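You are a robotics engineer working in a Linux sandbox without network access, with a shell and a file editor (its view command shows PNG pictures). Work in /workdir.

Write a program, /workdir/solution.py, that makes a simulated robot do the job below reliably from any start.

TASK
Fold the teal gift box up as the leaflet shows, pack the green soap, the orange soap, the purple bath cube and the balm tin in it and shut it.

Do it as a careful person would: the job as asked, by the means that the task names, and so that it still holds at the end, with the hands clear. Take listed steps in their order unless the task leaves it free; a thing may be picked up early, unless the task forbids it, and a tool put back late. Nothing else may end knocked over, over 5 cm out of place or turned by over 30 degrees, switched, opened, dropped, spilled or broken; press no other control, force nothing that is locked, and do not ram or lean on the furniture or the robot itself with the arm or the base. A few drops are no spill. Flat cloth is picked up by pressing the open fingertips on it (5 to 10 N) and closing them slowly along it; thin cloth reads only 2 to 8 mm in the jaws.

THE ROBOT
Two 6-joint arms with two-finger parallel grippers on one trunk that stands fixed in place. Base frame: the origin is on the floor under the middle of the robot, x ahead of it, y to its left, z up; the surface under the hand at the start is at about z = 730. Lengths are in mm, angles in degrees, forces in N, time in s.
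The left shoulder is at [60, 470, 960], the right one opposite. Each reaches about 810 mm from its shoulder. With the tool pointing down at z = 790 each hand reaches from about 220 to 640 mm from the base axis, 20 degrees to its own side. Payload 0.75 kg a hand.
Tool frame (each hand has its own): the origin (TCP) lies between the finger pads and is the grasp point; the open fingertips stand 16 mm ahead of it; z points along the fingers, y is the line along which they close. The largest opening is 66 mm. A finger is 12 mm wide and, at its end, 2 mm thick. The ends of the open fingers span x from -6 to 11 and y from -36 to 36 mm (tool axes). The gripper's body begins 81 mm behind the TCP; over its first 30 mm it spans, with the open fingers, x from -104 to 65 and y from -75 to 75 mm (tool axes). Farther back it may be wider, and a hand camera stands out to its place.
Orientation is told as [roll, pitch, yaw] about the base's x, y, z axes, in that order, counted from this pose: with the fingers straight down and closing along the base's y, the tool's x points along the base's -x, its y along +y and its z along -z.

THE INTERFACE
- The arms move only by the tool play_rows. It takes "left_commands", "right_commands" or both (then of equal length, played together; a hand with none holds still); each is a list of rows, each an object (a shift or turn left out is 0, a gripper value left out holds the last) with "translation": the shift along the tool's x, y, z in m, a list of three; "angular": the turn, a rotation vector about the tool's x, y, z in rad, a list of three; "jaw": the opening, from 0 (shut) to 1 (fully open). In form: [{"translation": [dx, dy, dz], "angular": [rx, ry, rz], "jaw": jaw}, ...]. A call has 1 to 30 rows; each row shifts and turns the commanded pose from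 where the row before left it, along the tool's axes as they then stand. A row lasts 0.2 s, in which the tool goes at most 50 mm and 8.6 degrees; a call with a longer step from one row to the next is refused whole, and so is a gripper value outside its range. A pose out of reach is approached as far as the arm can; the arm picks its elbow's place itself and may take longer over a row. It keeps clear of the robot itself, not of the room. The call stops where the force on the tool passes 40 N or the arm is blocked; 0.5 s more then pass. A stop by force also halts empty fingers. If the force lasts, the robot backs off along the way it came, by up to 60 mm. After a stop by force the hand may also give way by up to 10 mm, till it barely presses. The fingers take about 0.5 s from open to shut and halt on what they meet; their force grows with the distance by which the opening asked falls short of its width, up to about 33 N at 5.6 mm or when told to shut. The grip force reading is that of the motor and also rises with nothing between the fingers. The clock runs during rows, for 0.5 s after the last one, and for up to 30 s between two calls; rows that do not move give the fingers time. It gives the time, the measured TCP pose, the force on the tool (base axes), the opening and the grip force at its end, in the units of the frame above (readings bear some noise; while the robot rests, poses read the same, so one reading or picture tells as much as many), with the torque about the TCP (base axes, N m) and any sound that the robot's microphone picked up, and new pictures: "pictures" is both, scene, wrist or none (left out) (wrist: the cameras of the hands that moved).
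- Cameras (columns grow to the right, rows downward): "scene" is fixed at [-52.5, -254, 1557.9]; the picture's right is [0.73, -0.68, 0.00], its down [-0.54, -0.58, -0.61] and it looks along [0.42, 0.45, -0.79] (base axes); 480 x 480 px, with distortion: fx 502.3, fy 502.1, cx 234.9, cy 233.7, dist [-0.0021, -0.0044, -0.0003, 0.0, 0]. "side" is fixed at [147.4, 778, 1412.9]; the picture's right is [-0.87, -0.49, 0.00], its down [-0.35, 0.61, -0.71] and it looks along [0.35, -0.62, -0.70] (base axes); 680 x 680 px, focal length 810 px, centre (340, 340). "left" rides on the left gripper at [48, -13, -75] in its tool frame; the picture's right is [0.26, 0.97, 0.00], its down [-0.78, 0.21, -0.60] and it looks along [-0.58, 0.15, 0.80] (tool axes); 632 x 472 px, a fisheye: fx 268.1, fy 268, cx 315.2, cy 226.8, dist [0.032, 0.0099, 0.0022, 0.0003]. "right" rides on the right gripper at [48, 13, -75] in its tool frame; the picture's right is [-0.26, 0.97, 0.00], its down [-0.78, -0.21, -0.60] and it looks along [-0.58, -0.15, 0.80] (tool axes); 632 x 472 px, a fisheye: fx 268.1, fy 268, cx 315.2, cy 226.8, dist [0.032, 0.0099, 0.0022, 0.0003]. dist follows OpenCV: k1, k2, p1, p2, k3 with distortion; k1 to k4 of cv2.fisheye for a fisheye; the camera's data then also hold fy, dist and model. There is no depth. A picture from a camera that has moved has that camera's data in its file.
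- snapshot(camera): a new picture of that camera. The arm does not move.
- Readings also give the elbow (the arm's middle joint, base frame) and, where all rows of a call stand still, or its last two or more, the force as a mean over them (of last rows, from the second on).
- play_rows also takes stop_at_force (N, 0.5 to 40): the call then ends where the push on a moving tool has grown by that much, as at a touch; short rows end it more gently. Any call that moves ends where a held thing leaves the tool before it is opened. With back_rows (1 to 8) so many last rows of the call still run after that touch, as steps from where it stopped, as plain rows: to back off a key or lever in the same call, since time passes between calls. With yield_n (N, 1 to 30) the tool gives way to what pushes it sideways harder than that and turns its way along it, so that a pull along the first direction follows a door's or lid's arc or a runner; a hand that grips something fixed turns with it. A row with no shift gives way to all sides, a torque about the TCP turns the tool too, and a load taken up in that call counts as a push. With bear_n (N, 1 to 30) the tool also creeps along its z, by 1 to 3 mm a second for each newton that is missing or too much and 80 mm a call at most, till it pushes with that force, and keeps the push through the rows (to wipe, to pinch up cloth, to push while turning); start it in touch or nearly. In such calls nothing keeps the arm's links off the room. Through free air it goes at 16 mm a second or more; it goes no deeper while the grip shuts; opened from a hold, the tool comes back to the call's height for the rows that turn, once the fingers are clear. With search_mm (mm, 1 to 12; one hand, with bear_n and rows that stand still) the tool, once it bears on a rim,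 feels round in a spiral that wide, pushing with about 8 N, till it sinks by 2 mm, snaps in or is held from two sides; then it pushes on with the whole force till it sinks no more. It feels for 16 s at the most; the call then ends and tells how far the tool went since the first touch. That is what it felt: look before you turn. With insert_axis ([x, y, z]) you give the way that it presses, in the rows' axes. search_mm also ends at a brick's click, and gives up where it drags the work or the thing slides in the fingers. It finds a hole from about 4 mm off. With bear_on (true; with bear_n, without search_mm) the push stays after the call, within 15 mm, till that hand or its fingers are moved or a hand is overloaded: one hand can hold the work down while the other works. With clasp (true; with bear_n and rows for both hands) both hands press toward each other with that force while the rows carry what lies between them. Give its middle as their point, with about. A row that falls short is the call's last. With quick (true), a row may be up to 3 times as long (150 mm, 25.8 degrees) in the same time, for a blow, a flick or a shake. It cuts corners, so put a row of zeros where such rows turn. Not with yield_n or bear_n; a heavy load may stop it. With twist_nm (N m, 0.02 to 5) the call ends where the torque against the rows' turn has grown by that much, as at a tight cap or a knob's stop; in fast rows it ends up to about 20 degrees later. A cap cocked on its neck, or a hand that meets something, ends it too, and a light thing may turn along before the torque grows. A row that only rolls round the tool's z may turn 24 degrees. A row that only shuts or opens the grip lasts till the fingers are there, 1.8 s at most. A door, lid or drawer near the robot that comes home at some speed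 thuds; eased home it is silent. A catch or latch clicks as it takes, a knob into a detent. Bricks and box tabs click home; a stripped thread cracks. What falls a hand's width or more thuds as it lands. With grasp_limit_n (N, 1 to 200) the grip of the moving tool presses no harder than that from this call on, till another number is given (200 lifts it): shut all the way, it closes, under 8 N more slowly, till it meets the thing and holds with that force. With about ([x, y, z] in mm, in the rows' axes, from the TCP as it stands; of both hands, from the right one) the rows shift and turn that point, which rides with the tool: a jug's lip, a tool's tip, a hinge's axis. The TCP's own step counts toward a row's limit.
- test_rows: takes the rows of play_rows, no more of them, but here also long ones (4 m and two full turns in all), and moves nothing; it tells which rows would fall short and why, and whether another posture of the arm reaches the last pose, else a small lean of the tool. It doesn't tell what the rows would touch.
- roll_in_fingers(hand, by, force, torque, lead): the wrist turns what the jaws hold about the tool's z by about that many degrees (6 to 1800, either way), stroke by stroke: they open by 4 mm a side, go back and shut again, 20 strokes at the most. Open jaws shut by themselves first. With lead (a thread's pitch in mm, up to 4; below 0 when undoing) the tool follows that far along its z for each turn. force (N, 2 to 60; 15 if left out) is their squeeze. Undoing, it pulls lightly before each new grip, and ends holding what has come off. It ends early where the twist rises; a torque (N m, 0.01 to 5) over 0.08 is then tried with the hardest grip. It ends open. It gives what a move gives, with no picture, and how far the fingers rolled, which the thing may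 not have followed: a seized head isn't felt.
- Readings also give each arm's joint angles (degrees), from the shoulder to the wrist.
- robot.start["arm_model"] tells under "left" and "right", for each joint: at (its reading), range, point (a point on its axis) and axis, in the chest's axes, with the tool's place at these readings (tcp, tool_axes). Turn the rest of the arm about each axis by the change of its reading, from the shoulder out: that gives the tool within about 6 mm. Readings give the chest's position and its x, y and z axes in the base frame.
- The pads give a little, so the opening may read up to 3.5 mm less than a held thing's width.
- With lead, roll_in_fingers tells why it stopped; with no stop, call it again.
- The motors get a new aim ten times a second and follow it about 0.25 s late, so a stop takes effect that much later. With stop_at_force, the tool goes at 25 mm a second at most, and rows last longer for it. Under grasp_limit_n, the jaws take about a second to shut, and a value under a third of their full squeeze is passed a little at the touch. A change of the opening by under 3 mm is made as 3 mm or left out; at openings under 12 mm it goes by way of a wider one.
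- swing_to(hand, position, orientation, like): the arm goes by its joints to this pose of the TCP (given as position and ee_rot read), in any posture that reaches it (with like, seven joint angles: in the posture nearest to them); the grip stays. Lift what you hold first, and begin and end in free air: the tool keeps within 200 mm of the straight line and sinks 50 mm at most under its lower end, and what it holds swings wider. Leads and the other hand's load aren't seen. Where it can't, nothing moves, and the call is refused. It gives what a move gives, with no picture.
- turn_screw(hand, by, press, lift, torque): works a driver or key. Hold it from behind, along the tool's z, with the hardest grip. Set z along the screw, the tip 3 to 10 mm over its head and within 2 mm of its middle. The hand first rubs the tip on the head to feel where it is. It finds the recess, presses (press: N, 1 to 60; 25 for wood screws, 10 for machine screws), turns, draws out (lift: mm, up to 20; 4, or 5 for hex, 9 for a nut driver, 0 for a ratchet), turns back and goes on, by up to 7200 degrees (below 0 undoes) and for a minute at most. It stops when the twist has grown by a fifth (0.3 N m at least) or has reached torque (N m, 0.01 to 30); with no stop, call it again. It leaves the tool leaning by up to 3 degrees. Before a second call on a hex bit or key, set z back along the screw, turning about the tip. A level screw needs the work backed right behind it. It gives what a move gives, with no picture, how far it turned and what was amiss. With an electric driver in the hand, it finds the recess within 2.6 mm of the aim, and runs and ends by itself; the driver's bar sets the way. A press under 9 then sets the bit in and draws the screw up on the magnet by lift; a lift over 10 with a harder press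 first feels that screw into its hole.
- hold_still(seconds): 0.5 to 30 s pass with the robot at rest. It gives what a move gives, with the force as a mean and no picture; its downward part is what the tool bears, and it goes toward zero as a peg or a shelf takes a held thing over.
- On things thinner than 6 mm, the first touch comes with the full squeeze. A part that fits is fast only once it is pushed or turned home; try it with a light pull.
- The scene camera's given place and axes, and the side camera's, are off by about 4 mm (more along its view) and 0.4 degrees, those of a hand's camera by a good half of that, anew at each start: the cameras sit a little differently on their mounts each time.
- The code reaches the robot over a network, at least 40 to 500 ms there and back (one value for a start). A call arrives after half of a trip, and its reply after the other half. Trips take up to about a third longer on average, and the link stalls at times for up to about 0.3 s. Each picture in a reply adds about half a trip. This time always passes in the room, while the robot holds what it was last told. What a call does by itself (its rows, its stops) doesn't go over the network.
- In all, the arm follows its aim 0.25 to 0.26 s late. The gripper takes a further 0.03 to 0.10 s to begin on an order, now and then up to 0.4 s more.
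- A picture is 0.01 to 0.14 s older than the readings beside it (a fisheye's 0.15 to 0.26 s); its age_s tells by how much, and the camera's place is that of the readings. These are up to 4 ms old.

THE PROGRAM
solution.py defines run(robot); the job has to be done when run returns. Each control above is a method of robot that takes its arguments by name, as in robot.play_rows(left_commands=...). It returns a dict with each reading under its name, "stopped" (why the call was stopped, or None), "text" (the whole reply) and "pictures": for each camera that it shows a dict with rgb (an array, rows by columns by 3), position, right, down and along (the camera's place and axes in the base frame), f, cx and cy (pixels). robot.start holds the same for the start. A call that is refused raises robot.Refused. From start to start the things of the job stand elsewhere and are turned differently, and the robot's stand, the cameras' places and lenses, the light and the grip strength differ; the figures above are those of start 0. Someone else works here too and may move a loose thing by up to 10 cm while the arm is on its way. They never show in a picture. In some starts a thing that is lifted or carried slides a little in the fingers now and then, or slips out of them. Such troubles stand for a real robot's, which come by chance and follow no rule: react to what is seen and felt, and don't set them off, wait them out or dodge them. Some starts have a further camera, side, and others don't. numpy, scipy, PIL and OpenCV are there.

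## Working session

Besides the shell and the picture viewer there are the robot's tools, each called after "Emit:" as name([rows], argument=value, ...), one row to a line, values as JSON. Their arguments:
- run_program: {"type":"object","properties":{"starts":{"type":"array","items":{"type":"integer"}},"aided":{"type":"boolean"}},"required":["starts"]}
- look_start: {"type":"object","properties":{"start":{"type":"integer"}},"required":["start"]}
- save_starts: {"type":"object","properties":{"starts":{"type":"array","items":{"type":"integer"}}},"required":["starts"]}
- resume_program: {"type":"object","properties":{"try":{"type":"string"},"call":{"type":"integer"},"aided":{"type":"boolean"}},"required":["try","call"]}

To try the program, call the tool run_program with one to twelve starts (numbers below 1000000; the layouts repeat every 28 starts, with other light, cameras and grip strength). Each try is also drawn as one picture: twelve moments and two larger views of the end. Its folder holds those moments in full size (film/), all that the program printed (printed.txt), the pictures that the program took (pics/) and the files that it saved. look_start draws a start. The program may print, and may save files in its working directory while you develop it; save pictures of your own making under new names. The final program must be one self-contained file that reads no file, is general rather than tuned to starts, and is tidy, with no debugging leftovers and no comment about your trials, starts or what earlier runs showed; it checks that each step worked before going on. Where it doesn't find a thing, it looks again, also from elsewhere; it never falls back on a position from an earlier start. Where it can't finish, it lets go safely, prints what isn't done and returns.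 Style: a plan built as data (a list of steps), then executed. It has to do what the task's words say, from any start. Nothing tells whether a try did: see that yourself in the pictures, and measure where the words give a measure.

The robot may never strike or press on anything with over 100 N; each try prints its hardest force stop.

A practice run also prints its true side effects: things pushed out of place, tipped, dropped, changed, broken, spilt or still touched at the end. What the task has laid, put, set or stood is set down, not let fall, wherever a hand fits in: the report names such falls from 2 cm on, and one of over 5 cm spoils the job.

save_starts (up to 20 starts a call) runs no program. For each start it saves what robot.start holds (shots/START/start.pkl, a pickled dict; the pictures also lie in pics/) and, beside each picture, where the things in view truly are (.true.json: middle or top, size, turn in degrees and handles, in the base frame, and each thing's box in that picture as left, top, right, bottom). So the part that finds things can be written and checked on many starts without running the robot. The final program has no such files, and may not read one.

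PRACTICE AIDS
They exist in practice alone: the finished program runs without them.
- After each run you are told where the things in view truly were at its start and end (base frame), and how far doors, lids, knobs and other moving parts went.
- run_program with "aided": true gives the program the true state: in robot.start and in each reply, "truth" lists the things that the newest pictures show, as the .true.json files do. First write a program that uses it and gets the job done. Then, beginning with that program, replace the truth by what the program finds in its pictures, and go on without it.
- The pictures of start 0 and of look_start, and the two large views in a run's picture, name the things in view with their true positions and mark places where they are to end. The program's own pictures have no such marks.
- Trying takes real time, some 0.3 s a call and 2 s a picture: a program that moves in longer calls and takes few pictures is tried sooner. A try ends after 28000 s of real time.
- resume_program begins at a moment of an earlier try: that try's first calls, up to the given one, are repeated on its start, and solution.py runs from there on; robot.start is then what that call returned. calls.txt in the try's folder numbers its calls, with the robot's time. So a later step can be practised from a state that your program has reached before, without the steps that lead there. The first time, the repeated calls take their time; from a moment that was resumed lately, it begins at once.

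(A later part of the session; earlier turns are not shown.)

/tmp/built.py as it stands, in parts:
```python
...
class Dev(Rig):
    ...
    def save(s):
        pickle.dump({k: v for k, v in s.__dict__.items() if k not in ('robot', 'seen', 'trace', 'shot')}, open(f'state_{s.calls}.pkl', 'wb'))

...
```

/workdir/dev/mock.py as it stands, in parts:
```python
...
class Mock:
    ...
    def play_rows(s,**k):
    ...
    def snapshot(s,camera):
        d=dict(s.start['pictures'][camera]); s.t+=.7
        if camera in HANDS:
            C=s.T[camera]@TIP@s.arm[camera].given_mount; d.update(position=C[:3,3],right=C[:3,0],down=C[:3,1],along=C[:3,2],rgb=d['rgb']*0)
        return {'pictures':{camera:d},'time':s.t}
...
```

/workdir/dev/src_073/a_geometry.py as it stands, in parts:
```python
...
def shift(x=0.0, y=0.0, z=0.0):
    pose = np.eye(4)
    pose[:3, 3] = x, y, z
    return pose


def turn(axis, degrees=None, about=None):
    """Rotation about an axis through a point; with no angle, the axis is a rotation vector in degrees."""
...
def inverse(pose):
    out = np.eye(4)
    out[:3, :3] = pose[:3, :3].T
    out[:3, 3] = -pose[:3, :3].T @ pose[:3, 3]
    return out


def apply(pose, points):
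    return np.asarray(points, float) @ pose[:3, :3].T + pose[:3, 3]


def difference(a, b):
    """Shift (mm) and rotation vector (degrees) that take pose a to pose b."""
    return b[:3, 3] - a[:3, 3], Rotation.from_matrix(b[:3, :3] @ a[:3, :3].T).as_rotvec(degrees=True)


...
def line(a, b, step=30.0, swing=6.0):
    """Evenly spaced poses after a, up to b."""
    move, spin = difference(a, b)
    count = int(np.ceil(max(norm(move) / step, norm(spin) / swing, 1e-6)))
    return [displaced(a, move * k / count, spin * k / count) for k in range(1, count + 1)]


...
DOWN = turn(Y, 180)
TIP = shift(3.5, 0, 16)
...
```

Emit:
resume_program(try="073_start94", call=24, aided=true)

```text
start 94: the program ran to its end; ended at 46 s after 3 calls; force stops 0; side effects: gift box is still touched; picture: runs/074_start94/film.png
truly, at the start (base frame, mm): teal gift box middle [433.0, 150.0, 731.0], turned 178.0 degrees; green soap middle [415.0, -200.0, 747.0], turned -35.0 degrees; teal gift box inside top [432.0, 149.0, 732.0], turned 178.0 degrees; orange soap middle [430.0, -320.0, 747.0], turned -42.0 degrees; purple bath cube middle [482.0, -254.0, 747.0], turned -33.0 degrees; balm tin middle [363.0, -266.0, 747.0], turned -39.0 degrees; bamboo soap board middle [422.0, -260.0, 734.0], turned -39.0 degrees; teal gift box right back ear middle [312.0, 68.0, 731.0], turned to 0.0 degrees (shut 90.0, open 0.0); teal gift box lid flap middle [424.0, -98.0, 731.0], turned to -0.0 degrees (shut 90.0, open 0.0); teal gift box right side middle [315.0, 154.0, 731.0], turned to -0.0 degrees (shut 90.0, open 0.0); teal gift box right lid wing middle [319.0, -19.0, 731.0], turned to 0.0 degrees (shut 90.0, open 0.0); teal gift box back wall middle [430.0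, 63.0, 731.0], turned to -0.0 degrees (shut 90.0, open 0.0); teal gift box right front ear middle [318.0, 241.0, 731.0], turned to -0.0 degrees (shut 90.0, open 0.0); teal gift box lid middle [427.0, -19.0, 731.0], turned to -0.0 degrees (shut 90.0, open 0.0); teal gift box front wall middle [435.0, 237.0, 731.0], turned to -0.0 degrees (shut 90.0, open 0.0); teal gift box wall top middle [436.0, 266.0, 731.0], turned to 0.0 degrees (shut 90.0, open 0.0)
truly, at the end (base frame, mm): teal gift box middle [426.0, 147.0, 861.0], turned 179.0 degrees; green soap middle [415.0, -200.0, 747.0], turned -35.0 degrees; teal gift box inside top [425.0, 146.0, 861.0], turned 179.0 degrees; orange soap middle [430.0, -320.0, 747.0], turned -42.0 degrees; purple bath cube middle [482.0, -254.0, 747.0], turned -33.0 degrees; balm tin middle [363.0, -266.0, 747.0], turned -39.0 degrees; teal gift box right side middle [330.0, 148.0, 793.0], turned to 12.1 degrees (shut 90.0, open 0.0); teal gift box right front ear middle [332.0, 235.0, 792.0], turned to 0.5 degrees (shut 90.0, open 0.0); teal gift box right back ear middle [328.0, 63.0, 794.0], turned to 0.0 degrees (shut 90.0, open 0.0); teal gift box front wall middle [428.0, 234.0, 860.0], turned to -0.1 degrees (shut 90.0, open 0.0); teal gift box back wall middle [424.0, 61.0, 861.0], turned to -1.3 degrees (shut 90.0, open 0.0); teal gift box wall top middle [428.0, 263.0, 859.0], turned to -0.0 degrees (shut 90.0, open 0.0); teal gift box inner wall middle [429.0, 292.0, 859.0], turned to -0.0 degrees (shut 90.0, open 0.0); teal gift box right lid wing middle [339.0, -25.0, 795.0], turned to 1.4 degrees (shut 90.0, open 0.0); teal gift box lid middle [424.0, -22.0, 861.0], turned to -0.1 degrees (shut 90.0, open 0.0); teal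 gift box left side middle [519.0, 146.0, 934.0], turned to -0.0 degrees (shut 90.0, open 0.0)
truly, parts that move: teal gift box right back ear turns from 90 (shut) to 0 (open) degrees: 0 at the start, 0 to 0 on the way, 0 at the end; teal gift box lid flap turns from 90 (shut) to 0 (open) degrees: -0 at the start, -0 to -0 on the way, -0 at the end; teal gift box right side turns from 90 (shut) to 0 (open) degrees: -0 at the start, -0 to 12.1 on the way, 12.1 at the end; teal gift box right lid wing turns from 90 (shut) to 0 (open) degrees: 0 at the start, 0 to 2.4 on the way, 1.4 at the end; teal gift box back wall turns from 90 (shut) to 0 (open) degrees: -0 at the start, -1.3 to 1.4 on the way, -1.3 at the end; teal gift box right front ear turns from 90 (shut) to 0 (open) degrees: -0 at the start, -0 to 0.5 on the way, 0.5 at the end; teal gift box lid turns from 90 (shut) to 0 (open) degrees: -0 at the start, -0.1 to 0.5 on the way, -0.1 at the end; teal gift box front wall turns from 90 (shut) to 0 (open) degrees: -0 at the start, -0.1 to 0.2 on the way, -0.1 at the end
start 45.0 [331.9, 149.1, 832.3] [-21.7, 0.8, -93.0] [9.9, -8.2, -4.1] 65.5 None
    {'name': 'teal gift box', 'centre': [428.0, 147.0, 858.0], 'yaw': 179.0, 'tilt': 36}
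    {'name': 'teal gift box right side', 'centre': [330.0, 148.0, 793.0], 'now': 12.1}
    {'name': 'teal gift box back wall', 'centre': [426.0, 60.0, 859.0], 'now': -1.3}
    {'name': 'teal gift box right lid wing', 'centre': [339.0, -25.0, 795.0], 'now': 1.4}
left None None None None None None
    {'name': 'teal gift box', 'centre': [427.0, 147.0, 859.0], 'yaw': 179.0, 'tilt': 37}
    {'name': 'teal gift box right side', 'centre': [329.0, 148.0, 793.0], 'now': 12.1}
    {'name': 'teal gift box back wall', 'centre': [425.0, 60.0, 860.0], 'now': -1.3}
    {'name': 'teal gift box right lid wing', 'centre': [339.0, -25.0, 795.0], 'now': 1.4}
side None None None None None None
    {'name': 'teal gift box', 'centre': [426.0, 147.0, 860.0], 'yaw': 179.0, 'tilt': 37}
    {'name': 'teal gift box right side', 'centre': [330.0, 148.0, 793.0], 'now': 12.1}
    {'name': 'teal gift box back wall', 'centre': [425.0, 61.0, 860.0], 'now': -1.3}
    {'name': 'teal gift box right lid wing', 'centre': [339.0, -25.0, 795.0], 'now': 1.4}
scene None None None None None None
    {'name': 'teal gift box', 'centre': [426.0, 147.0, 860.0], 'yaw': 179.0, 'tilt': 38}
    {'name': 'teal gift box right side', 'centre': [330.0, 148.0, 793.0], 'now': 12.1}
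    {'name': 'teal gift box back wall', 'centre': [424.0, 61.0, 861.0], 'now': -1.3}
    {'name': 'teal gift box right lid wing', 'centre': [339.0, -25.0, 795.0], 'now': 1.4}
```

```bash
cd /workdir && ls runs/074_start94/pics && python3 -c "
from PIL import Image
import glob
fs=sorted(glob.glob('runs/074_start94/pics/*.png'))[-3:]
print(fs)
W=Image.new('RGB',(1320,1160))
for f in fs:
    im=Image.open(f)
    if 'left' in f: W.paste(im,(680,0))
    if 'side' in f: W.paste(im,(0,0))
    if 'scene' in f: W.paste(im.resize((680,680)),(640,480))
W.save('/tmp/o.png')"
```

```text
032_left.json
032_left.png
033_side.json
033_side.png
034_scene.json
034_scene.png
['runs/074_start94/pics/032_left.png', 'runs/074_start94/pics/033_side.png', 'runs/074_start94/pics/034_scene.png']
```

View /tmp/o.png

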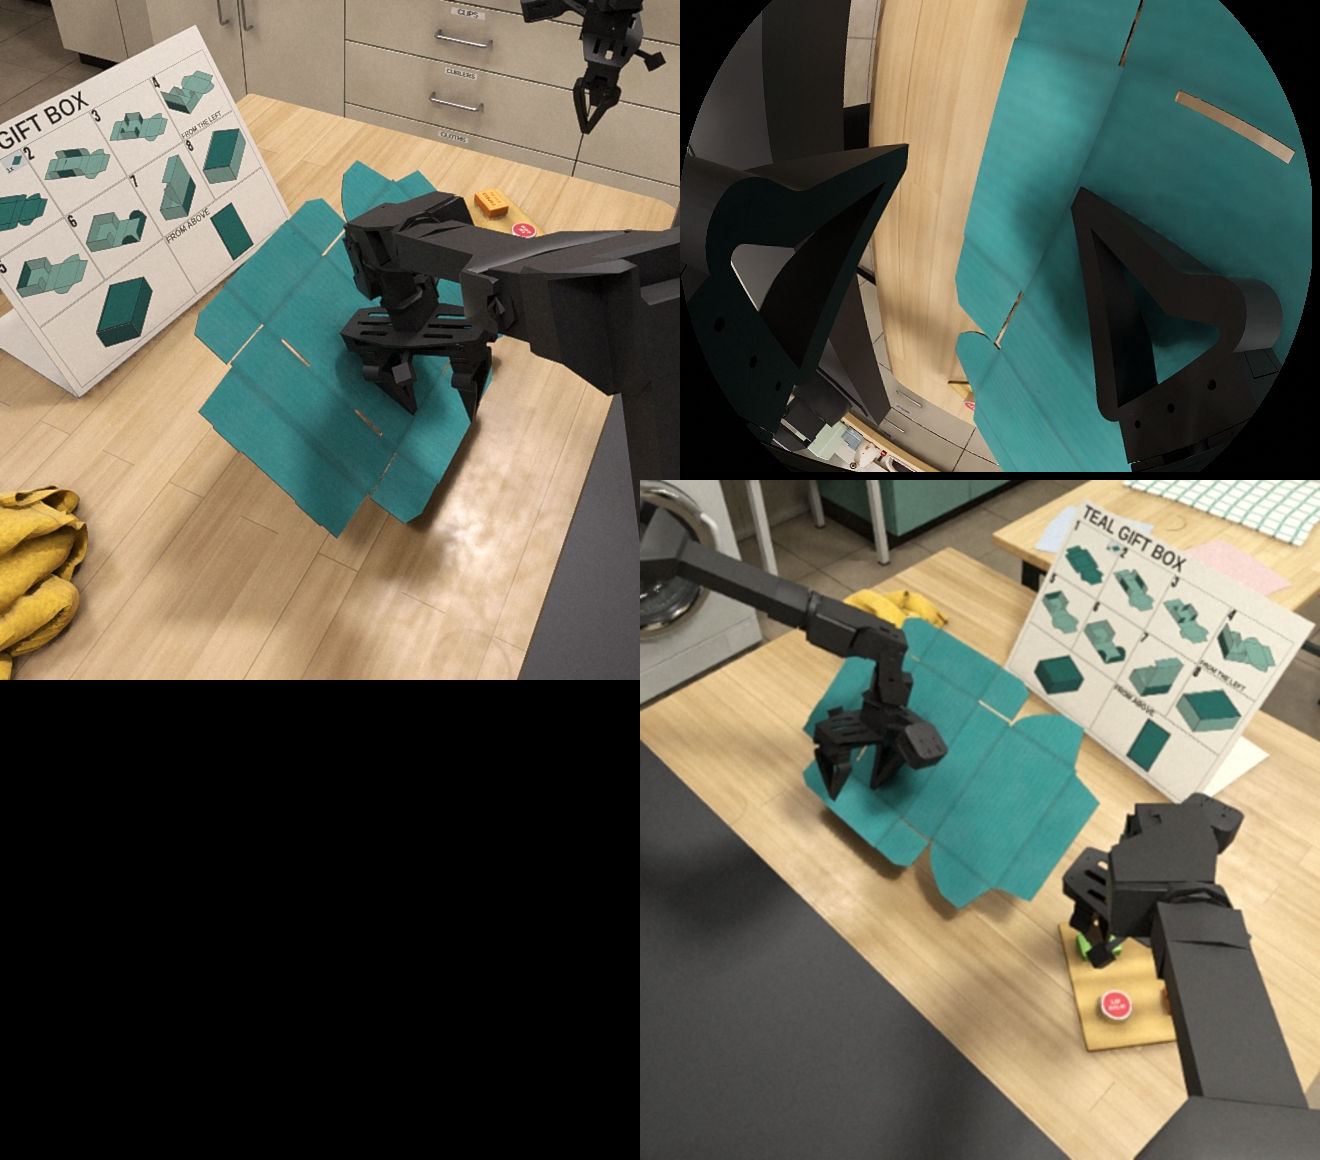

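```bash
cd /workdir && cat src/a_geometry.py | sed -n 1,100p && cat src/d_world.py
```

```text
import re
import time
from collections import Counter
from functools import partial
from itertools import product

import cv2
import numpy as np
from scipy.spatial.transform import Rotation

X, Y, Z = np.eye(3)
TABLE = 730.0
HANDS = LEFT, RIGHT = "left", "right"


def vec(*values):
    return np.array(values, float)


def norm(v):
    return np.linalg.norm(v, axis=-1)


def sin(degrees):
    return np.sin(np.radians(degrees))


def cos(degrees):
    return np.cos(np.radians(degrees))


def polar(radius, degrees):
    """A point in the plane across the x axis, at an angle from y toward z."""
    return radius * vec(0, cos(degrees), sin(degrees))


def shift(x=0.0, y=0.0, z=0.0):
    pose = np.eye(4)
    pose[:3, 3] = x, y, z
    return pose


def turn(axis, degrees=None, about=None):
    """Rotation about an axis through a point; with no angle, the axis is a rotation vector in degrees."""
    size = float(np.linalg.norm(axis))
    pose = np.eye(4)
    if size < 1e-12:
        return pose
    x, y, z = np.asarray(axis, float) / size
    angle = np.radians(size if degrees is None else degrees)
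    cross = np.array([[0, -z, y], [z, 0, -x], [-y, x, 0]])
    pose[:3, :3] += np.sin(angle) * cross + (1 - np.cos(angle)) * cross @ cross
    if about is not None:
        pose[:3, 3] = about - pose[:3, :3] @ about
    return pose


def frame(axes, origin):
    """Pose from three nearly orthogonal axes and an origin."""
    u, _, v = np.linalg.svd(np.array(axes, float).T)
    pose = shift(*origin)
    pose[:3, :3] = u @ v
    return pose


def inverse(pose):
    out = np.eye(4)
    out[:3, :3] = pose[:3, :3].T
    out[:3, 3] = -pose[:3, :3].T @ pose[:3, 3]
    return out


def apply(pose, points):
    return np.asarray(points, float) @ pose[:3, :3].T + pose[:3, 3]


def difference(a, b):
    """Shift (mm) and rotation vector (degrees) that take pose a to pose b."""
    return b[:3, 3] - a[:3, 3], Rotation.from_matrix(b[:3, :3] @ a[:3, :3].T).as_rotvec(degrees=True)


def displaced(pose, move, spin=(0, 0, 0)):
    return shift(*move) @ turn(spin, about=pose[:3, 3]) @ pose


def line(a, b, step=30.0, swing=6.0):
    """Evenly spaced poses after a, up to b."""
    move, spin = difference(a, b)
    count = int(np.ceil(max(norm(move) / step, norm(spin) / swing, 1e-6)))
    return [displaced(a, move * k / count, spin * k / count) for k in range(1, count + 1)]


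def steps(first, last, size):
    """Evenly spaced values after first, up to last."""
    return np.linspace(first, last, int(np.ceil(max(abs(last - first) / size, 1e-6))) + 1)[1:]


def wrap(degrees):
    return (degrees + 180.0) % 360.0 - 180.0

BOX, ANGLES = slice(0, 3), slice(3, 17)
ARM = {"left": slice(17, 34), "right": slice(34, 51)}
FOUND, SURE = 0.6, 0.86  # Shares of the box's edges that a picture has to confirm: at the least, and to need no second one.
ARM_SPREAD = vec(0.8, 0.8, 1, 3, 3, 3, 2, 2, 2, 0.2, 0.2, 0.8, 0.8, 0.8, 0.25, 0.25, 0.25)


def screws(axes, points):
    """Velocity fields of turns by one degree."""
    return np.radians(np.hstack([axes, np.cross(points, axes)]))


SLIDES = np.hstack([np.zeros((3, 3)), np.eye(3)])


def lying(x, y, yaw):
    return shift(x, y, TABLE + CARD / 2) @ turn(Z, yaw)


class World:
    """A Kalman filter over the box's place, its creases and the errors of the arms' readings.

    An arm's error consists of six joint offsets, a shift and a tilt of its foot, and a passing rest.
    """

    def __init__(self, chains):
        self.chains = chains
        self.looks, self.locked = dict.fromkeys(HANDS, 0), set()
        self.x = np.zeros(51)
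        self.cov = np.diag(np.r_[15, 15, 3, np.full(14, 0.2), ARM_SPREAD, ARM_SPREAD] ** 2)

    def box(self):
        return lying(*self.x[BOX])

    def put(self, pose, mm, degrees):
        """Takes it that the box has been moved to about this pose."""
        self.x[BOX] = *pose[:2, 3], np.degrees(np.arctan2(pose[1, 0], pose[0, 0]))
        self.loosen(mm, degrees)

    def panels(self):
        return placed_panels(self.box(), self.x[ANGLES])

    def angle(self, panel):
        return self.x[2 + INDEX[panel]]

    def spread(self, panel):
        return np.sqrt(np.diag(self.cov))[2 + INDEX[panel]]

    def unsure(self):
        return [panel for panel in NAMES[1:] if self.spread(panel) > 5]

    def height(self):
        return edge_points(self.panels())[:, 2].max() - TABLE

    def crease(self, panel):
        return self.panels()[PARENT[INDEX[panel]]] @ CREASE[INDEX[panel]]

    def gap(self, points):
        """How near points come to the card."""
        poses = self.panels()
        local = (points - poses[:, None, :3, 3]) @ poses[:, :3, :3]
        outside = (local[..., :2] @ BOUNDS[:, :, :2].transpose(0, 2, 1) + BOUNDS[:, None, :, 2]).max(2)
        return np.hypot(outside.clip(0), local[..., 2]).min()

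    def expect(self, panel, angle, spread):
        if panel not in self.locked:
            i = 2 + INDEX[panel]
            self.cov[i, :] = self.cov[:, i] = 0
            self.x[i], self.cov[i, i] = angle, spread ** 2

    def lock(self, *panels):
        """Takes it that panels stand square for good."""
        for panel in panels:
            self.expect(panel, 90, 0.1)
        self.locked.update(panels)

    def attempt(self, panel, angle, spread):
        """Expects a panel at an angle, without ruling out that it stays as it is."""
        self.expect(panel, angle, max(spread, abs(angle - self.angle(panel)) / 2.5))

    def doubt(self, degrees, *panels):
        for panel in set(panels) - self.locked:
            self.cov[2 + INDEX[panel], 2 + INDEX[panel]] += degrees ** 2

    def loosen(self, mm, degrees):
        self.cov[BOX, BOX] += np.diag([mm, mm, degrees]) ** 2

    def arm_moved(self, hand, degrees):
        keep = np.exp(-degrees / 40)
        rest = slice(ARM[hand].start + 11, ARM[hand].stop)
        self.x[rest] *= keep
        self.cov[rest, :] *= keep
        self.cov[:, rest] *= keep
        self.cov[rest, rest] += np.diag(ARM_SPREAD[11:] ** 2) * (1 - keep ** 2)

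    def foot(self, hand):
        error = self.x[ARM[hand]]
        return shift(*error[6:9]) @ turn((*error[9:11], 0), about=self.chains[hand].shoulder)

    def tip(self, hand, q):
        """Where the fingertips truly are at these joint readings."""
        error = self.x[ARM[hand]]
        return displaced(self.foot(hand) @ self.chains[hand].forward(q + error[:6])[0], error[11:14], error[14:])

    def joints(self, hand, pose, q=None):
        error = self.x[ARM[hand]]
        plain = inverse(self.foot(hand)) @ displaced(pose, -error[11:14], -error[14:])
        q, miss = self.chains[hand].solve(plain, None if q is None else q + error[:6])
        return q - error[:6], miss

    def misses(self, hand, q, mount, picture, k, target, normal):
        """How far edge points lie from their targets in the picture, and how that changes with the state."""
        camera, poses = self.tip(hand, q) @ mount, self.panels()
        points = self.edges(camera)[0][k]
        miss, *moved = (((picture.pixels(apply(inverse(camera), points + 0.05 * way)) - target) * normal).sum(1)
                        for way in (0 * X, X, Y, Z))
        gradient = (np.array(moved) - miss).T / 0.05
        creases = np.array([poses[PARENT[i]] @ CREASE[i] for i in range(1, len(NAMES))])
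        tip, joints, axes = self.chains[hand].forward(q)
        wrench = np.hstack([np.cross(points, gradient), gradient])
        slopes = np.zeros((len(points), len(self.x)))
        slopes[:, BOX] = wrench @ np.vstack([SLIDES[:2], screws(Z, poses[0, :3, 3])]).T
        slopes[:, ANGLES] = wrench @ screws(creases[:, :3, 0], creases[:, :3, 3]).T * CARRIED[EDGE_OWNERS[k]]
        slopes[:, ARM[hand]] = -wrench @ np.vstack([screws(axes, joints), SLIDES, screws(np.eye(3)[:2], joints[1]),
                                                    SLIDES, screws(np.eye(3), tip[:3, 3])]).T
        return miss, slopes

    def edges(self, camera):
        """Outline points on the faces turned to the camera, with their directions and outward normals."""
        poses = self.panels()
        points, axes = edge_points(poses), poses[EDGE_OWNERS, :3, :3]
        outward, face = np.einsum("nij,nj->ni", axes, EDGE_NORMALS), axes[:, :, 2]
        points += face * (CARD / 2 * np.sign(((camera[:3, 3] - points) * face).sum(1)))[:, None]
        return points, np.cross(face, outward), outward

    def outline(self, picture, camera):
        """The edge points in view: their numbers, pixels and normals, and whether no card lies behind them."""
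        points, along, outward = self.edges(camera)
        poses, axes, eye = self.panels(), camera[:3, :3], camera[:3, 3]
        local = (points - eye) @ axes
        k = np.flatnonzero(picture.shows(local))
        pixels, normal = across(picture, local[k], along[k] @ axes, outward[k] @ axes)
        inside, on, near, far = (cast(poses, eye, picture.rays(pixels + off * normal) @ axes.T) for off in (-3, 0, 3, 6))
        distance, behind = norm(local[k]), np.minimum(near, far).min(0)
        faced = inside.argmin(0) == EDGE_OWNERS[k]
        keep = (on.min(0) > distance - 4) & np.isfinite(inside.min(0)) & (np.isinf(behind) | faced & (behind > distance + 8))
        return k[keep], pixels[keep], normal[keep], np.isinf(behind[keep])

    def match(self, picture, camera, span):
        """Edge points that the picture shows within span pixels, their places there, and the points that it should show."""
        k, pixels, normal, free = self.outline(picture, camera)
        if not len(k):
            return k, pixels, normal, k
        offsets = np.arange(-span - 3, span + 3.01, 0.5)
        track = pixels[:, None] + offsets[:, None] * normal[:, None]
        card, cyan = sample(picture.card, track), sample(picture.cyan, track)
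        i = np.arange(6, len(offsets) - 6)
        fall = (cyan[:, i - 2] - cyan[:, i + 2]) / (np.maximum(cyan[:, i - 2], cyan[:, i + 2]).clip(0) + 15)
        inside, outside = card[:, i - 6] + card[:, i - 4], card[:, i + 6] + card[:, i + 4]
        strength = np.where(free[:, None], fall * (outside < -0.8), np.abs(fall) * (np.abs(outside) > 0.3) * (span < 9))
        score = np.where((inside > 0.8) & (strength > 0.16), np.abs(cyan[:, i - 1] - cyan[:, i + 1]), 0)
        score = score * np.exp(-0.5 * (offsets[i] / (span + 1)) ** 2)
        best, found = score.argmax(1) + 6, score.max(1) > 1
        target = pixels + normal * (offsets[best] + 0.5 * step_place(cyan, best, 3))[:, None]
        hidden = (card[:, np.abs(offsets) <= 3] == 0).any(1)
        return k[found], target[found], normal[found], k[found | free & ~hidden]

    def search_place(self, picture, camera, spread):
        """Moves the box to where the outline of its well-known panels fits the picture best."""
        k, _, normal, free = self.outline(picture, camera)
        known = ~(CARRIED & (np.sqrt(np.diag(self.cov))[ANGLES] > 5)).any(1)[EDGE_OWNERS[k]] & free
        if known.sum() < 20:
            return
        stride = 1 + known.sum() // 150
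        points, normal = self.edges(camera)[0][k[known]][::stride], normal[known][::stride]
        grid = np.stack(np.meshgrid(*[np.linspace(-2.8, 2.8, count) for count in (19, 19, 11)]), -1).reshape(-1, 3)
        moves = grid * spread
        reach = 3 + 0.35 * spread[0] * picture.focus[0] / np.median(norm(points - camera[:3, 3]))
        arms = (points[:, :2] - self.x[:2]) @ (1, 1j)
        flat = arms * np.exp(1j * np.radians(moves[:, 2:])) + ((moves[:, :2] + self.x[:2]) @ (1, 1j))[:, None]
        pixels = picture.pixels(apply(inverse(camera), np.stack(np.broadcast_arrays(flat.real, flat.imag, points[:, 2]), -1)))
        blurred = cv2.GaussianBlur(picture.card, (0, 0), reach / 2)
        score = (sample(blurred, pixels - reach * normal) - sample(blurred, pixels + reach * normal)).mean(1)
        self.x[BOX] += moves[(score - 0.012 * norm(grid) ** 2).argmax()]

    def search_angle(self, picture, camera, panel):
        """Turns a panel to the angle at which its edges and its area fit the picture best."""
        i, mean, spread = 2 + INDEX[panel], self.angle(panel), self.spread(panel)
        angles = np.arange(np.clip(mean - 3 * spread, -12, 120), np.clip(mean + 3 * spread, 3, 135), 3.0)
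        pixels = np.stack(np.meshgrid(*[np.arange(4, size, 7) for size in picture.card.shape[::-1]]), -1).reshape(-1, 2)
        card, rays = picture.card[pixels[:, 1], pixels[:, 0]], picture.rays(pixels) @ camera[:3, :3].T
        moved = CARRIED[:, INDEX[panel] - 1]
        bare = (card != 0) & np.isinf(cast(self.panels(), camera[:3, 3], rays, ~moved)).all(0)
        scores = []
        for angle in angles:
            self.x[i] = angle
            k, _, _, due = self.match(picture, camera, 3)
            covered = np.isfinite(cast(self.panels(), camera[:3, 3], rays[bare], moved)).any(0)
            scores.append(2 * len(k) - len(due) + 0.25 * card[bare][covered].sum() - 2 * ((angle - mean) / spread) ** 2)
        self.x[i] = angles[np.argmax(scores)]

    def refine(self, hand, q, mount, picture, prior, spans):
        """Fits the whole state to the picture's edges; gives its covariance, the points that fit and those that should."""
        knowledge = np.linalg.inv(self.cov)
        for span in spans:
            k, target, normal, due = self.match(picture, self.tip(hand, q) @ mount, span)
            if len(k) < 12:
                return self.cov, k[:0], due
            for _ in range(2):
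                miss, slopes = self.misses(hand, q, mount, picture, k, target, normal)
                weight = 0.2 / (max(0.7, span / 4) ** 2 + miss ** 2)
                total = knowledge + slopes.T @ (slopes * weight[:, None])
                self.x = self.x - np.linalg.solve(total, slopes.T @ (weight * miss) + knowledge @ (self.x - prior))
        return np.linalg.inv(total), k[np.abs(miss) < 1.5], due

    def fit(self, hand, q, mount, picture):
        """Fits the state to a hand camera's picture, if the box is found in it.

        Gives the share of the box's edges that fit, and the panels that aren't where they were taken to be.
        """
        prior, camera = self.x.copy(), self.tip(hand, q) @ mount
        rough = self.looks[hand] < 3
        spread = np.sqrt(np.diag(self.cov)[BOX] + rough * vec(12, 12, 3) ** 2)
        if spread[:2].max() > 2.5:
            self.search_place(picture, camera, np.maximum(spread, (spread[:2].max(), spread[:2].max(), 1)))
        unsure = self.unsure()
        for panel in unsure + unsure[:-1]:
            self.search_angle(picture, camera, panel)
        spans = (30, 20, 12, 6, 3, 3) if rough or spread[0] > 14 else (12, 7, 4, 3, 3)
        cov, fitting, due = self.refine(hand, q, mount, picture, prior, spans)
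        share = len(fitting) / max(len(due), 30)
        if share < FOUND:
            self.x = prior
            return share, []
        self.cov = cov
        fitting, due = (np.bincount(EDGE_OWNERS[k], minlength=len(NAMES)) for k in (fitting, due))
        return share, [name for name, a, b in list(zip(NAMES, fitting, due))[1:] if b >= 15 and a < 0.12 * b]

    def belief(self):
        return self.x.copy(), self.cov.copy()

    def observe(self, hand, q, mount, picture, earlier=None):
        """Takes in a picture and gives the share that fits; goes back to an earlier belief if that suits it better."""
        share, astray = self.fit(hand, q, mount, picture)
        if earlier and share < SURE:
            kept, (self.x, self.cov) = self.belief(), (part.copy() for part in earlier)
            rival = self.fit(hand, q, mount, picture)
            if rival[0] > max(share + 0.05, FOUND):
                share, astray = rival
            else:
                self.x, self.cov = kept
        self.looks[hand] += share >= FOUND
        if hand == LEFT:
            self.doubt(30, *astray)
        return share

    def foresee(self, hand, q, mount, picture):
        """How many edge points a picture like this one would show from a posture, and the spreads that it would leave."""
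        k, pixels, normal, free = self.outline(picture, self.tip(hand, q) @ mount)
        if free.sum() < 12:
            return 0, np.sqrt(np.diag(self.cov))
        clear = free & (sample(picture.card, pixels[None])[0] != 0)
        slopes = self.misses(hand, q, mount, picture, k[clear], pixels[clear], normal[clear])[1]
        return clear.sum(), np.sqrt(np.diag(np.linalg.inv(np.linalg.inv(self.cov) + 0.05 * slopes.T @ slopes)))
```

```bash
cd /workdir && sed -n 100,125p src/a_geometry.py && cat > /tmp/exp_head.py <<'E'

class H:
    def __init__(s, robot):
        s.robot = robot; s.take(robot.start); s.cmd = s.now.copy()
    def take(s, r):
        T = shift(*r['left_position']); T[:3, :3] = Rotation.from_euler('xyz', r['left_ee_rot'], degrees=True).as_matrix()
        s.now = T @ DOWN @ TIP; s.r = r
    def go(s, poses, jaw=None, tag=''):
        rows = []
        for k, p in enumerate(poses):
            last = s.cmd @ inverse(TIP); move, spin = difference(last, p @ inverse(TIP)); s.cmd = p
            row = {'translation': list(move @ last[:3, :3] / 1000), 'angular': list(np.radians(spin @ last[:3, :3]))}
            if jaw is not None: row['jaw'] = float((jaw[k] if np.ndim(jaw) else jaw) / 66)
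            rows.append(row)
        r = s.robot.play_rows(left_commands=rows); s.take(r)
        t = s.robot.snapshot(camera='side')['truth']
        print(tag, s.now[:3, 3].round(), r['left_ee_rot'], r['left_contact_force'], r['left_width'], r['stopped'], [(u['centre'], u['yaw'], u['tilt']) for u in t if u['name'] == 'teal gift box'], [u['now'] for u in t if u['name'] == 'teal gift box right side'])
    def to(s, pose, jaw=None, tag='', step=10, hold=1, swing=4):
        s.go(line(s.cmd, pose, step, swing) + [pose] * hold, jaw, tag)
def at(x, z, roll, width=66, finger=1):
    """one fingertip (1: the inner) at x, z"""
    return shift(x, 149, 730 + z) @ turn(Y, roll) @ shift(x=-finger * width / 2) @ turn(Z, -93) @ DOWN
E
cat src/a_geometry.py /tmp/exp_head.py > solution.py; cat >> solution.py <<'E'
def run(robot):
    h = H(robot); print(h.now.round(2), at(365, 74, 21.7).round(2))
    x = apply(h.now, (0, 33, 0))[0]; print(x, apply(h.now, (0, 33, 0)), apply(h.now, (0, -33, 0)))
    h.to(at(x, 10, 0), tag='down')
    h.to(at(x, -1, 0), tag='touch', step=3)
    h.to(at(x, 25, 0), tag='lift')
    h.to(at(x, 50, 0), tag='lift more')
    h.to(at(x, 8, 0), tag='down')
    h.to(at(x, -1, 0), tag='touch', step=3)
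    h.to(at(x, -1, -15), tag='roll back', step=3)
    h.to(at(x, 50, -15), tag='lift')
E
```

```text
DOWN = turn(Y, 180)
TIP = shift(3.5, 0, 16)
JOINTS = [0, 1, 3, 4, 5, 6]


def tool(x, y, z, yaw=0.0, lean_x=0.0, lean_y=0.0):
    """Fingertips at a point, pointing down, turned by yaw and with the wrist leaning toward x and y."""
    return shift(x, y, z) @ turn((-lean_y, lean_x, 0)) @ turn(Z, yaw) @ DOWN


class Chain:
    """Kinematics of one arm, from joint angles in degrees to the frame between the fingertips."""

    def __init__(self, model, chest):
        self.at = vec(*model["at"])[JOINTS]
        self.points = np.array(model["point"])[JOINTS] + chest
        self.axes = np.array(model["axis"])[JOINTS]
        self.axes /= norm(self.axes)[:, None]
        self.limits = np.array(model["range"])[JOINTS]
        self.tip = frame(model["tool_axes"], model["tcp"] + chest) @ TIP
        self.shoulder = self.points[1]

    def forward(self, q):
        pose, points, axes = np.eye(4), [], []
```

Emit:
resume_program(try="073_start94", call=24, aided=true)

```text
start 94: the program ran to its end; ended at 61 s after 16 calls; force stops 0; side effects: none; picture: runs/075_start94/film.png
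truly, at the start (base frame, mm): teal gift box middle [433.0, 150.0, 731.0], turned 178.0 degrees; green soap middle [415.0, -200.0, 747.0], turned -35.0 degrees; teal gift box inside top [432.0, 149.0, 732.0], turned 178.0 degrees; orange soap middle [430.0, -320.0, 747.0], turned -42.0 degrees; purple bath cube middle [482.0, -254.0, 747.0], turned -33.0 degrees; balm tin middle [363.0, -266.0, 747.0], turned -39.0 degrees; bamboo soap board middle [422.0, -260.0, 734.0], turned -39.0 degrees; teal gift box right back ear middle [312.0, 68.0, 731.0], turned to 0.0 degrees (shut 90.0, open 0.0); teal gift box lid flap middle [424.0, -98.0, 731.0], turned to -0.0 degrees (shut 90.0, open 0.0); teal gift box right side middle [315.0, 154.0, 731.0], turned to -0.0 degrees (shut 90.0, open 0.0); teal gift box right lid wing middle [319.0, -19.0, 731.0], turned to 0.0 degrees (shut 90.0, open 0.0); teal gift box back wall middle [430.0, 63.0, 731.0], turned to -0.0 degrees (shut 90.0, open 0.0); teal gift box right front ear middle [318.0, 241.0, 731.0], turned to -0.0 degrees (shut 90.0, open 0.0); teal gift box lid middle [427.0, -19.0, 731.0], turned to -0.0 degrees (shut 90.0, open 0.0); teal gift box front wall middle [435.0, 237.0, 731.0], turned to -0.0 degrees (shut 90.0, open 0.0); teal gift box wall top middle [436.0, 266.0, 731.0], turned to 0.0 degrees (shut 90.0, open 0.0)
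truly, at the end (base frame, mm): teal gift box middle [453.0, 139.0, 731.0], turned 178.0 degrees; green soap middle [415.0, -200.0, 747.0], turned -35.0 degrees; teal gift box inside top [453.0, 138.0, 732.0], turned 178.0 degrees; orange soap middle [430.0, -320.0, 747.0], turned -42.0 degrees; purple bath cube middle [482.0, -254.0, 747.0], turned -33.0 degrees; balm tin middle [363.0, -266.0, 747.0], turned -39.0 degrees; teal gift box right side middle [336.0, 143.0, 736.0], turned to 11.5 degrees (shut 90.0, open 0.0); teal gift box right front ear middle [339.0, 229.0, 737.0], turned to 0.5 degrees (shut 90.0, open 0.0); teal gift box right back ear middle [334.0, 57.0, 736.0], turned to -0.3 degrees (shut 90.0, open 0.0); teal gift box front wall middle [456.0, 226.0, 731.0], turned to 0.3 degrees (shut 90.0, open 0.0); teal gift box back wall middle [451.0, 53.0, 731.0], turned to -0.1 degrees (shut 90.0, open 0.0); teal gift box wall top middle [457.0, 255.0, 731.0], turned to 0.2 degrees (shut 90.0, open 0.0); teal gift box right lid wing middle [341.0, -30.0, 731.0], turned to 1.1 degrees (shut 90.0, open 0.0); teal gift box inner wall middle [457.0, 284.0, 732.0], turned to 0.2 degrees (shut 90.0, open 0.0); teal gift box lid middle [448.0, -30.0, 731.0], turned to 0.1 degrees (shut 90.0, open 0.0); bamboo soap board middle [422.0, -260.0, 734.0], turned -39.0 degrees
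truly, parts that move: teal gift box right back ear turns from 90 (shut) to 0 (open) degrees: 0 at the start, -0.3 to 0 on the way, -0.3 at the end; teal gift box lid flap turns from 90 (shut) to 0 (open) degrees: -0 at the start, -0 to -0 on the way, -0 at the end; teal gift box right side turns from 90 (shut) to 0 (open) degrees: -0 at the start, -0 to 12.1 on the way, 11.5 at the end; teal gift box right lid wing turns from 90 (shut) to 0 (open) degrees: 0 at the start, 0 to 1.4 on the way, 1.1 at the end; teal gift box back wall turns from 90 (shut) to 0 (open) degrees: -0 at the start, -1.3 to -0 on the way, -0.1 at the end; teal gift box right front ear turns from 90 (shut) to 0 (open) degrees: -0 at the start, -0 to 0.5 on the way, 0.5 at the end; teal gift box lid turns from 90 (shut) to 0 (open) degrees: -0 at the start, -0.1 to 0.1 on the way, 0.1 at the end; teal gift box front wall turns from 90 (shut) to 0 (open) degrees: -0 at the start, -0.1 to 0.3 on the way, 0.3 at the end
[[ 5.0000e-02  9.3000e-01 -3.7000e-01  3.2619e+02]
 [ 1.0000e+00 -4.0000e-02  3.0000e-02  1.5311e+02]
 [ 1.0000e-02 -3.7000e-01 -9.3000e-01  8.1748e+02]
 [ 0.0000e+00  0.0000e+00  0.0000e+00  1.0000e+00]] [[ 5.0000e-02  9.3000e-01 -3.7000e-01  3.3434e+02]
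 [ 1.0000e+00 -5.0000e-02 -0.0000e+00  1.4900e+02]
 [-2.0000e-02 -3.7000e-01 -9.3000e-01  8.1620e+02]
 [ 0.0000e+00  0.0000e+00  0.0000e+00  1.0000e+00]]
356.8144510549937 [356.81445105 151.67719417 805.28374195] [295.55790996 154.54632279 829.6846492 ]
down [325. 147. 748.] [1.0, -0.5, -93.0] [5.7, -4.9, -1.4] 65.5 None [([453.0, 139.0, 731.0], 178.0, 0)] [11.5]
touch [327. 144. 744.] [1.7, -1.2, -93.0] [-2.1, 2.1, 4.3] 65.5 None [([453.0, 139.0, 731.0], 178.0, 0)] [11.5]
lift [324. 149. 756.] [0.6, 0.0, -93.0] [3.8, -4.7, -6.5] 65.5 None [([453.0, 139.0, 731.0], 178.0, 0)] [11.5]
lift more [322. 151. 778.] [0.3, 0.3, -93.0] [-1.9, 0.0, -7.0] 65.5 None [([453.0, 139.0, 731.0], 178.0, 0)] [11.5]
down [329. 143. 754.] [1.9, -1.4, -93.1] [0.9, 0.3, 3.8] 65.5 None [([453.0, 139.0, 731.0], 178.0, 0)] [11.5]
touch [328. 143. 746.] [1.8, -1.3, -93.1] [-0.8, 1.5, 2.5] 65.5 None [([453.0, 139.0, 731.0], 178.0, 0)] [11.5]
roll back [328. 145. 740.] [16.8, 0.7, -94.2] [-9.5, 6.3, 27.3] 66.1 None [([453.0, 139.0, 731.0], 178.0, 0)] [11.5]
lift [326. 148. 772.] [16.2, 0.8, -93.2] [3.3, -5.6, -6.7] 65.5 None [([453.0, 139.0, 731.0], 178.0, 0)] [11.5]
```

```bash
cd /workdir && cat src/a_geometry.py /tmp/exp_head.py > solution.py; cat >> solution.py <<'E'
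def run(robot):
    h = H(robot); x = apply(h.now, (0, 33, 0))[0]
    h.go([h.cmd], tag='still')
    for z, roll in ((66, 21), (56, 21), (46, 21), (36, 21), (26, 21), (16, 21), (8, 21), (2, 21), (2, 10), (2, 0), (30, 0), (70, 0)):
        h.to(at(x, z - 4, roll), tag=f'{z} {roll}', hold=0)
E
```

```text
(no output)
```

Emit:
resume_program(try="073_start94", call=24, aided=true)

```text
start 94: the program ran to its end; ended at 61 s after 26 calls; force stops 0; side effects: none; picture: runs/076_start94/film.png
truly, at the start (base frame, mm): teal gift box middle [433.0, 150.0, 731.0], turned 178.0 degrees; green soap middle [415.0, -200.0, 747.0], turned -35.0 degrees; teal gift box inside top [432.0, 149.0, 732.0], turned 178.0 degrees; orange soap middle [430.0, -320.0, 747.0], turned -42.0 degrees; purple bath cube middle [482.0, -254.0, 747.0], turned -33.0 degrees; balm tin middle [363.0, -266.0, 747.0], turned -39.0 degrees; bamboo soap board middle [422.0, -260.0, 734.0], turned -39.0 degrees; teal gift box right back ear middle [312.0, 68.0, 731.0], turned to 0.0 degrees (shut 90.0, open 0.0); teal gift box lid flap middle [424.0, -98.0, 731.0], turned to -0.0 degrees (shut 90.0, open 0.0); teal gift box right side middle [315.0, 154.0, 731.0], turned to -0.0 degrees (shut 90.0, open 0.0); teal gift box right lid wing middle [319.0, -19.0, 731.0], turned to 0.0 degrees (shut 90.0, open 0.0); teal gift box back wall middle [430.0, 63.0, 731.0], turned to -0.0 degrees (shut 90.0, open 0.0); teal gift box right front ear middle [318.0, 241.0, 731.0], turned to -0.0 degrees (shut 90.0, open 0.0); teal gift box lid middle [427.0, -19.0, 731.0], turned to -0.0 degrees (shut 90.0, open 0.0); teal gift box front wall middle [435.0, 237.0, 731.0], turned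 to -0.0 degrees (shut 90.0, open 0.0); teal gift box wall top middle [436.0, 266.0, 731.0], turned to 0.0 degrees (shut 90.0, open 0.0)
truly, at the end (base frame, mm): teal gift box middle [448.0, 142.0, 731.0], turned 179.0 degrees; green soap middle [415.0, -200.0, 747.0], turned -35.0 degrees; teal gift box inside top [448.0, 141.0, 732.0], turned 179.0 degrees; orange soap middle [430.0, -320.0, 747.0], turned -42.0 degrees; purple bath cube middle [482.0, -254.0, 747.0], turned -33.0 degrees; balm tin middle [363.0, -266.0, 747.0], turned -39.0 degrees; teal gift box right side middle [331.0, 145.0, 737.0], turned to 11.8 degrees (shut 90.0, open 0.0); teal gift box right front ear middle [333.0, 231.0, 737.0], turned to 1.1 degrees (shut 90.0, open 0.0); teal gift box right back ear middle [329.0, 59.0, 737.0], turned to 0.0 degrees (shut 90.0, open 0.0); teal gift box front wall middle [450.0, 229.0, 731.0], turned to 0.0 degrees (shut 90.0, open 0.0); teal gift box back wall middle [446.0, 55.0, 731.0], turned to 0.0 degrees (shut 90.0, open 0.0); teal gift box wall top middle [451.0, 258.0, 731.0], turned to 0.1 degrees (shut 90.0, open 0.0); teal gift box right lid wing middle [337.0, -29.0, 731.0], turned to 1.3 degrees (shut 90.0, open 0.0); teal gift box inner wall middle [451.0, 287.0, 731.0], turned to 0.1 degrees (shut 90.0, open 0.0); teal gift box lid middle [445.0, -28.0, 731.0], turned to -0.0 degrees (shut 90.0, open 0.0); bamboo soap board middle [422.0, -260.0, 734.0], turned -39.0 degrees
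truly, parts that move: teal gift box right back ear turns from 90 (shut) to 0 (open) degrees: 0 at the start, 0 to 0 on the way, 0 at the end; teal gift box lid flap turns from 90 (shut) to 0 (open) degrees: -0 at the start, -0 to -0 on the way, -0 at the end; teal gift box right side turns from 90 (shut) to 0 (open) degrees: -0 at the start, -0 to 20.1 on the way, 11.8 at the end; teal gift box right lid wing turns from 90 (shut) to 0 (open) degrees: 0 at the start, 0 to 1.4 on the way, 1.3 at the end; teal gift box back wall turns from 90 (shut) to 0 (open) degrees: -0 at the start, -2.3 to 0.1 on the way, 0 at the end; teal gift box right front ear turns from 90 (shut) to 0 (open) degrees: -0 at the start, -0 to 3.7 on the way, 1.1 at the end; teal gift box lid turns from 90 (shut) to 0 (open) degrees: -0 at the start, -0.8 to -0 on the way, -0 at the end; teal gift box front wall turns from 90 (shut) to 0 (open) degrees: -0 at the start, -0.1 to -0 on the way, 0 at the end
still [326. 153. 818.] [-21.5, 0.8, -93.0] [8.4, -7.0, -4.0] 65.5 None [([425.0, 147.0, 862.0], 179.0, 39)] [12.1]
66 21 [329. 149. 811.] [-19.9, -1.0, -92.8] [6.4, -5.5, -1.1] 65.5 None [([424.0, 145.0, 860.0], -179.0, 43)] [12.1]
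56 21 [331. 146. 808.] [-19.0, -2.1, -93.1] [3.3, -2.2, 2.7] 65.5 None [([425.0, 142.0, 859.0], -178.0, 45)] [12.1]
46 21 [332. 145. 801.] [-18.7, -2.4, -93.2] [1.5, -1.1, 3.5] 65.5 None [([426.0, 141.0, 852.0], -177.0, 45)] [12.1]
36 21 [332. 144. 790.] [-18.6, -2.5, -93.1] [2.0, -1.4, 4.0] 65.5 None [([426.0, 141.0, 842.0], -177.0, 45)] [12.1]
26 21 [332. 144. 781.] [-18.7, -2.4, -93.1] [0.6, 0.9, 1.8] 65.5 None [([426.0, 141.0, 833.0], -177.0, 45)] [12.1]
16 21 [332. 144. 772.] [-18.6, -2.5, -93.2] [2.1, -0.8, 4.7] 65.5 None [([427.0, 141.0, 822.0], -178.0, 44)] [16.2]
8 21 [332. 144. 763.] [-18.6, -2.5, -93.2] [2.5, -1.5, 4.6] 65.5 None [([434.0, 140.0, 805.0], -178.0, 37)] [19.3]
2 21 [331. 145. 757.] [-18.7, -2.5, -93.2] [2.3, -1.6, 3.8] 65.5 None [([438.0, 140.0, 792.0], -179.0, 31)] [19.5]
2 10 [326. 148. 737.] [-9.3, -0.8, -93.1] [7.9, -9.2, -4.4] 65.5 None [([448.0, 141.0, 731.0], 179.0, 0)] [11.9]
2 0 [325. 147. 732.] [0.9, -0.1, -93.0] [4.5, -7.3, -2.4] 65.3 None [([448.0, 142.0, 731.0], 179.0, 0)] [11.8]
30 0 [324. 149. 756.] [1.2, -0.1, -93.1] [5.8, -5.9, -6.4] 65.5 None [([448.0, 142.0, 731.0], 179.0, 0)] [11.8]
70 0 [321. 153. 794.] [0.8, 0.4, -93.0] [-0.3, 0.4, -7.1] 65.5 None [([448.0, 142.0, 731.0], 179.0, 0)] [11.8]
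```

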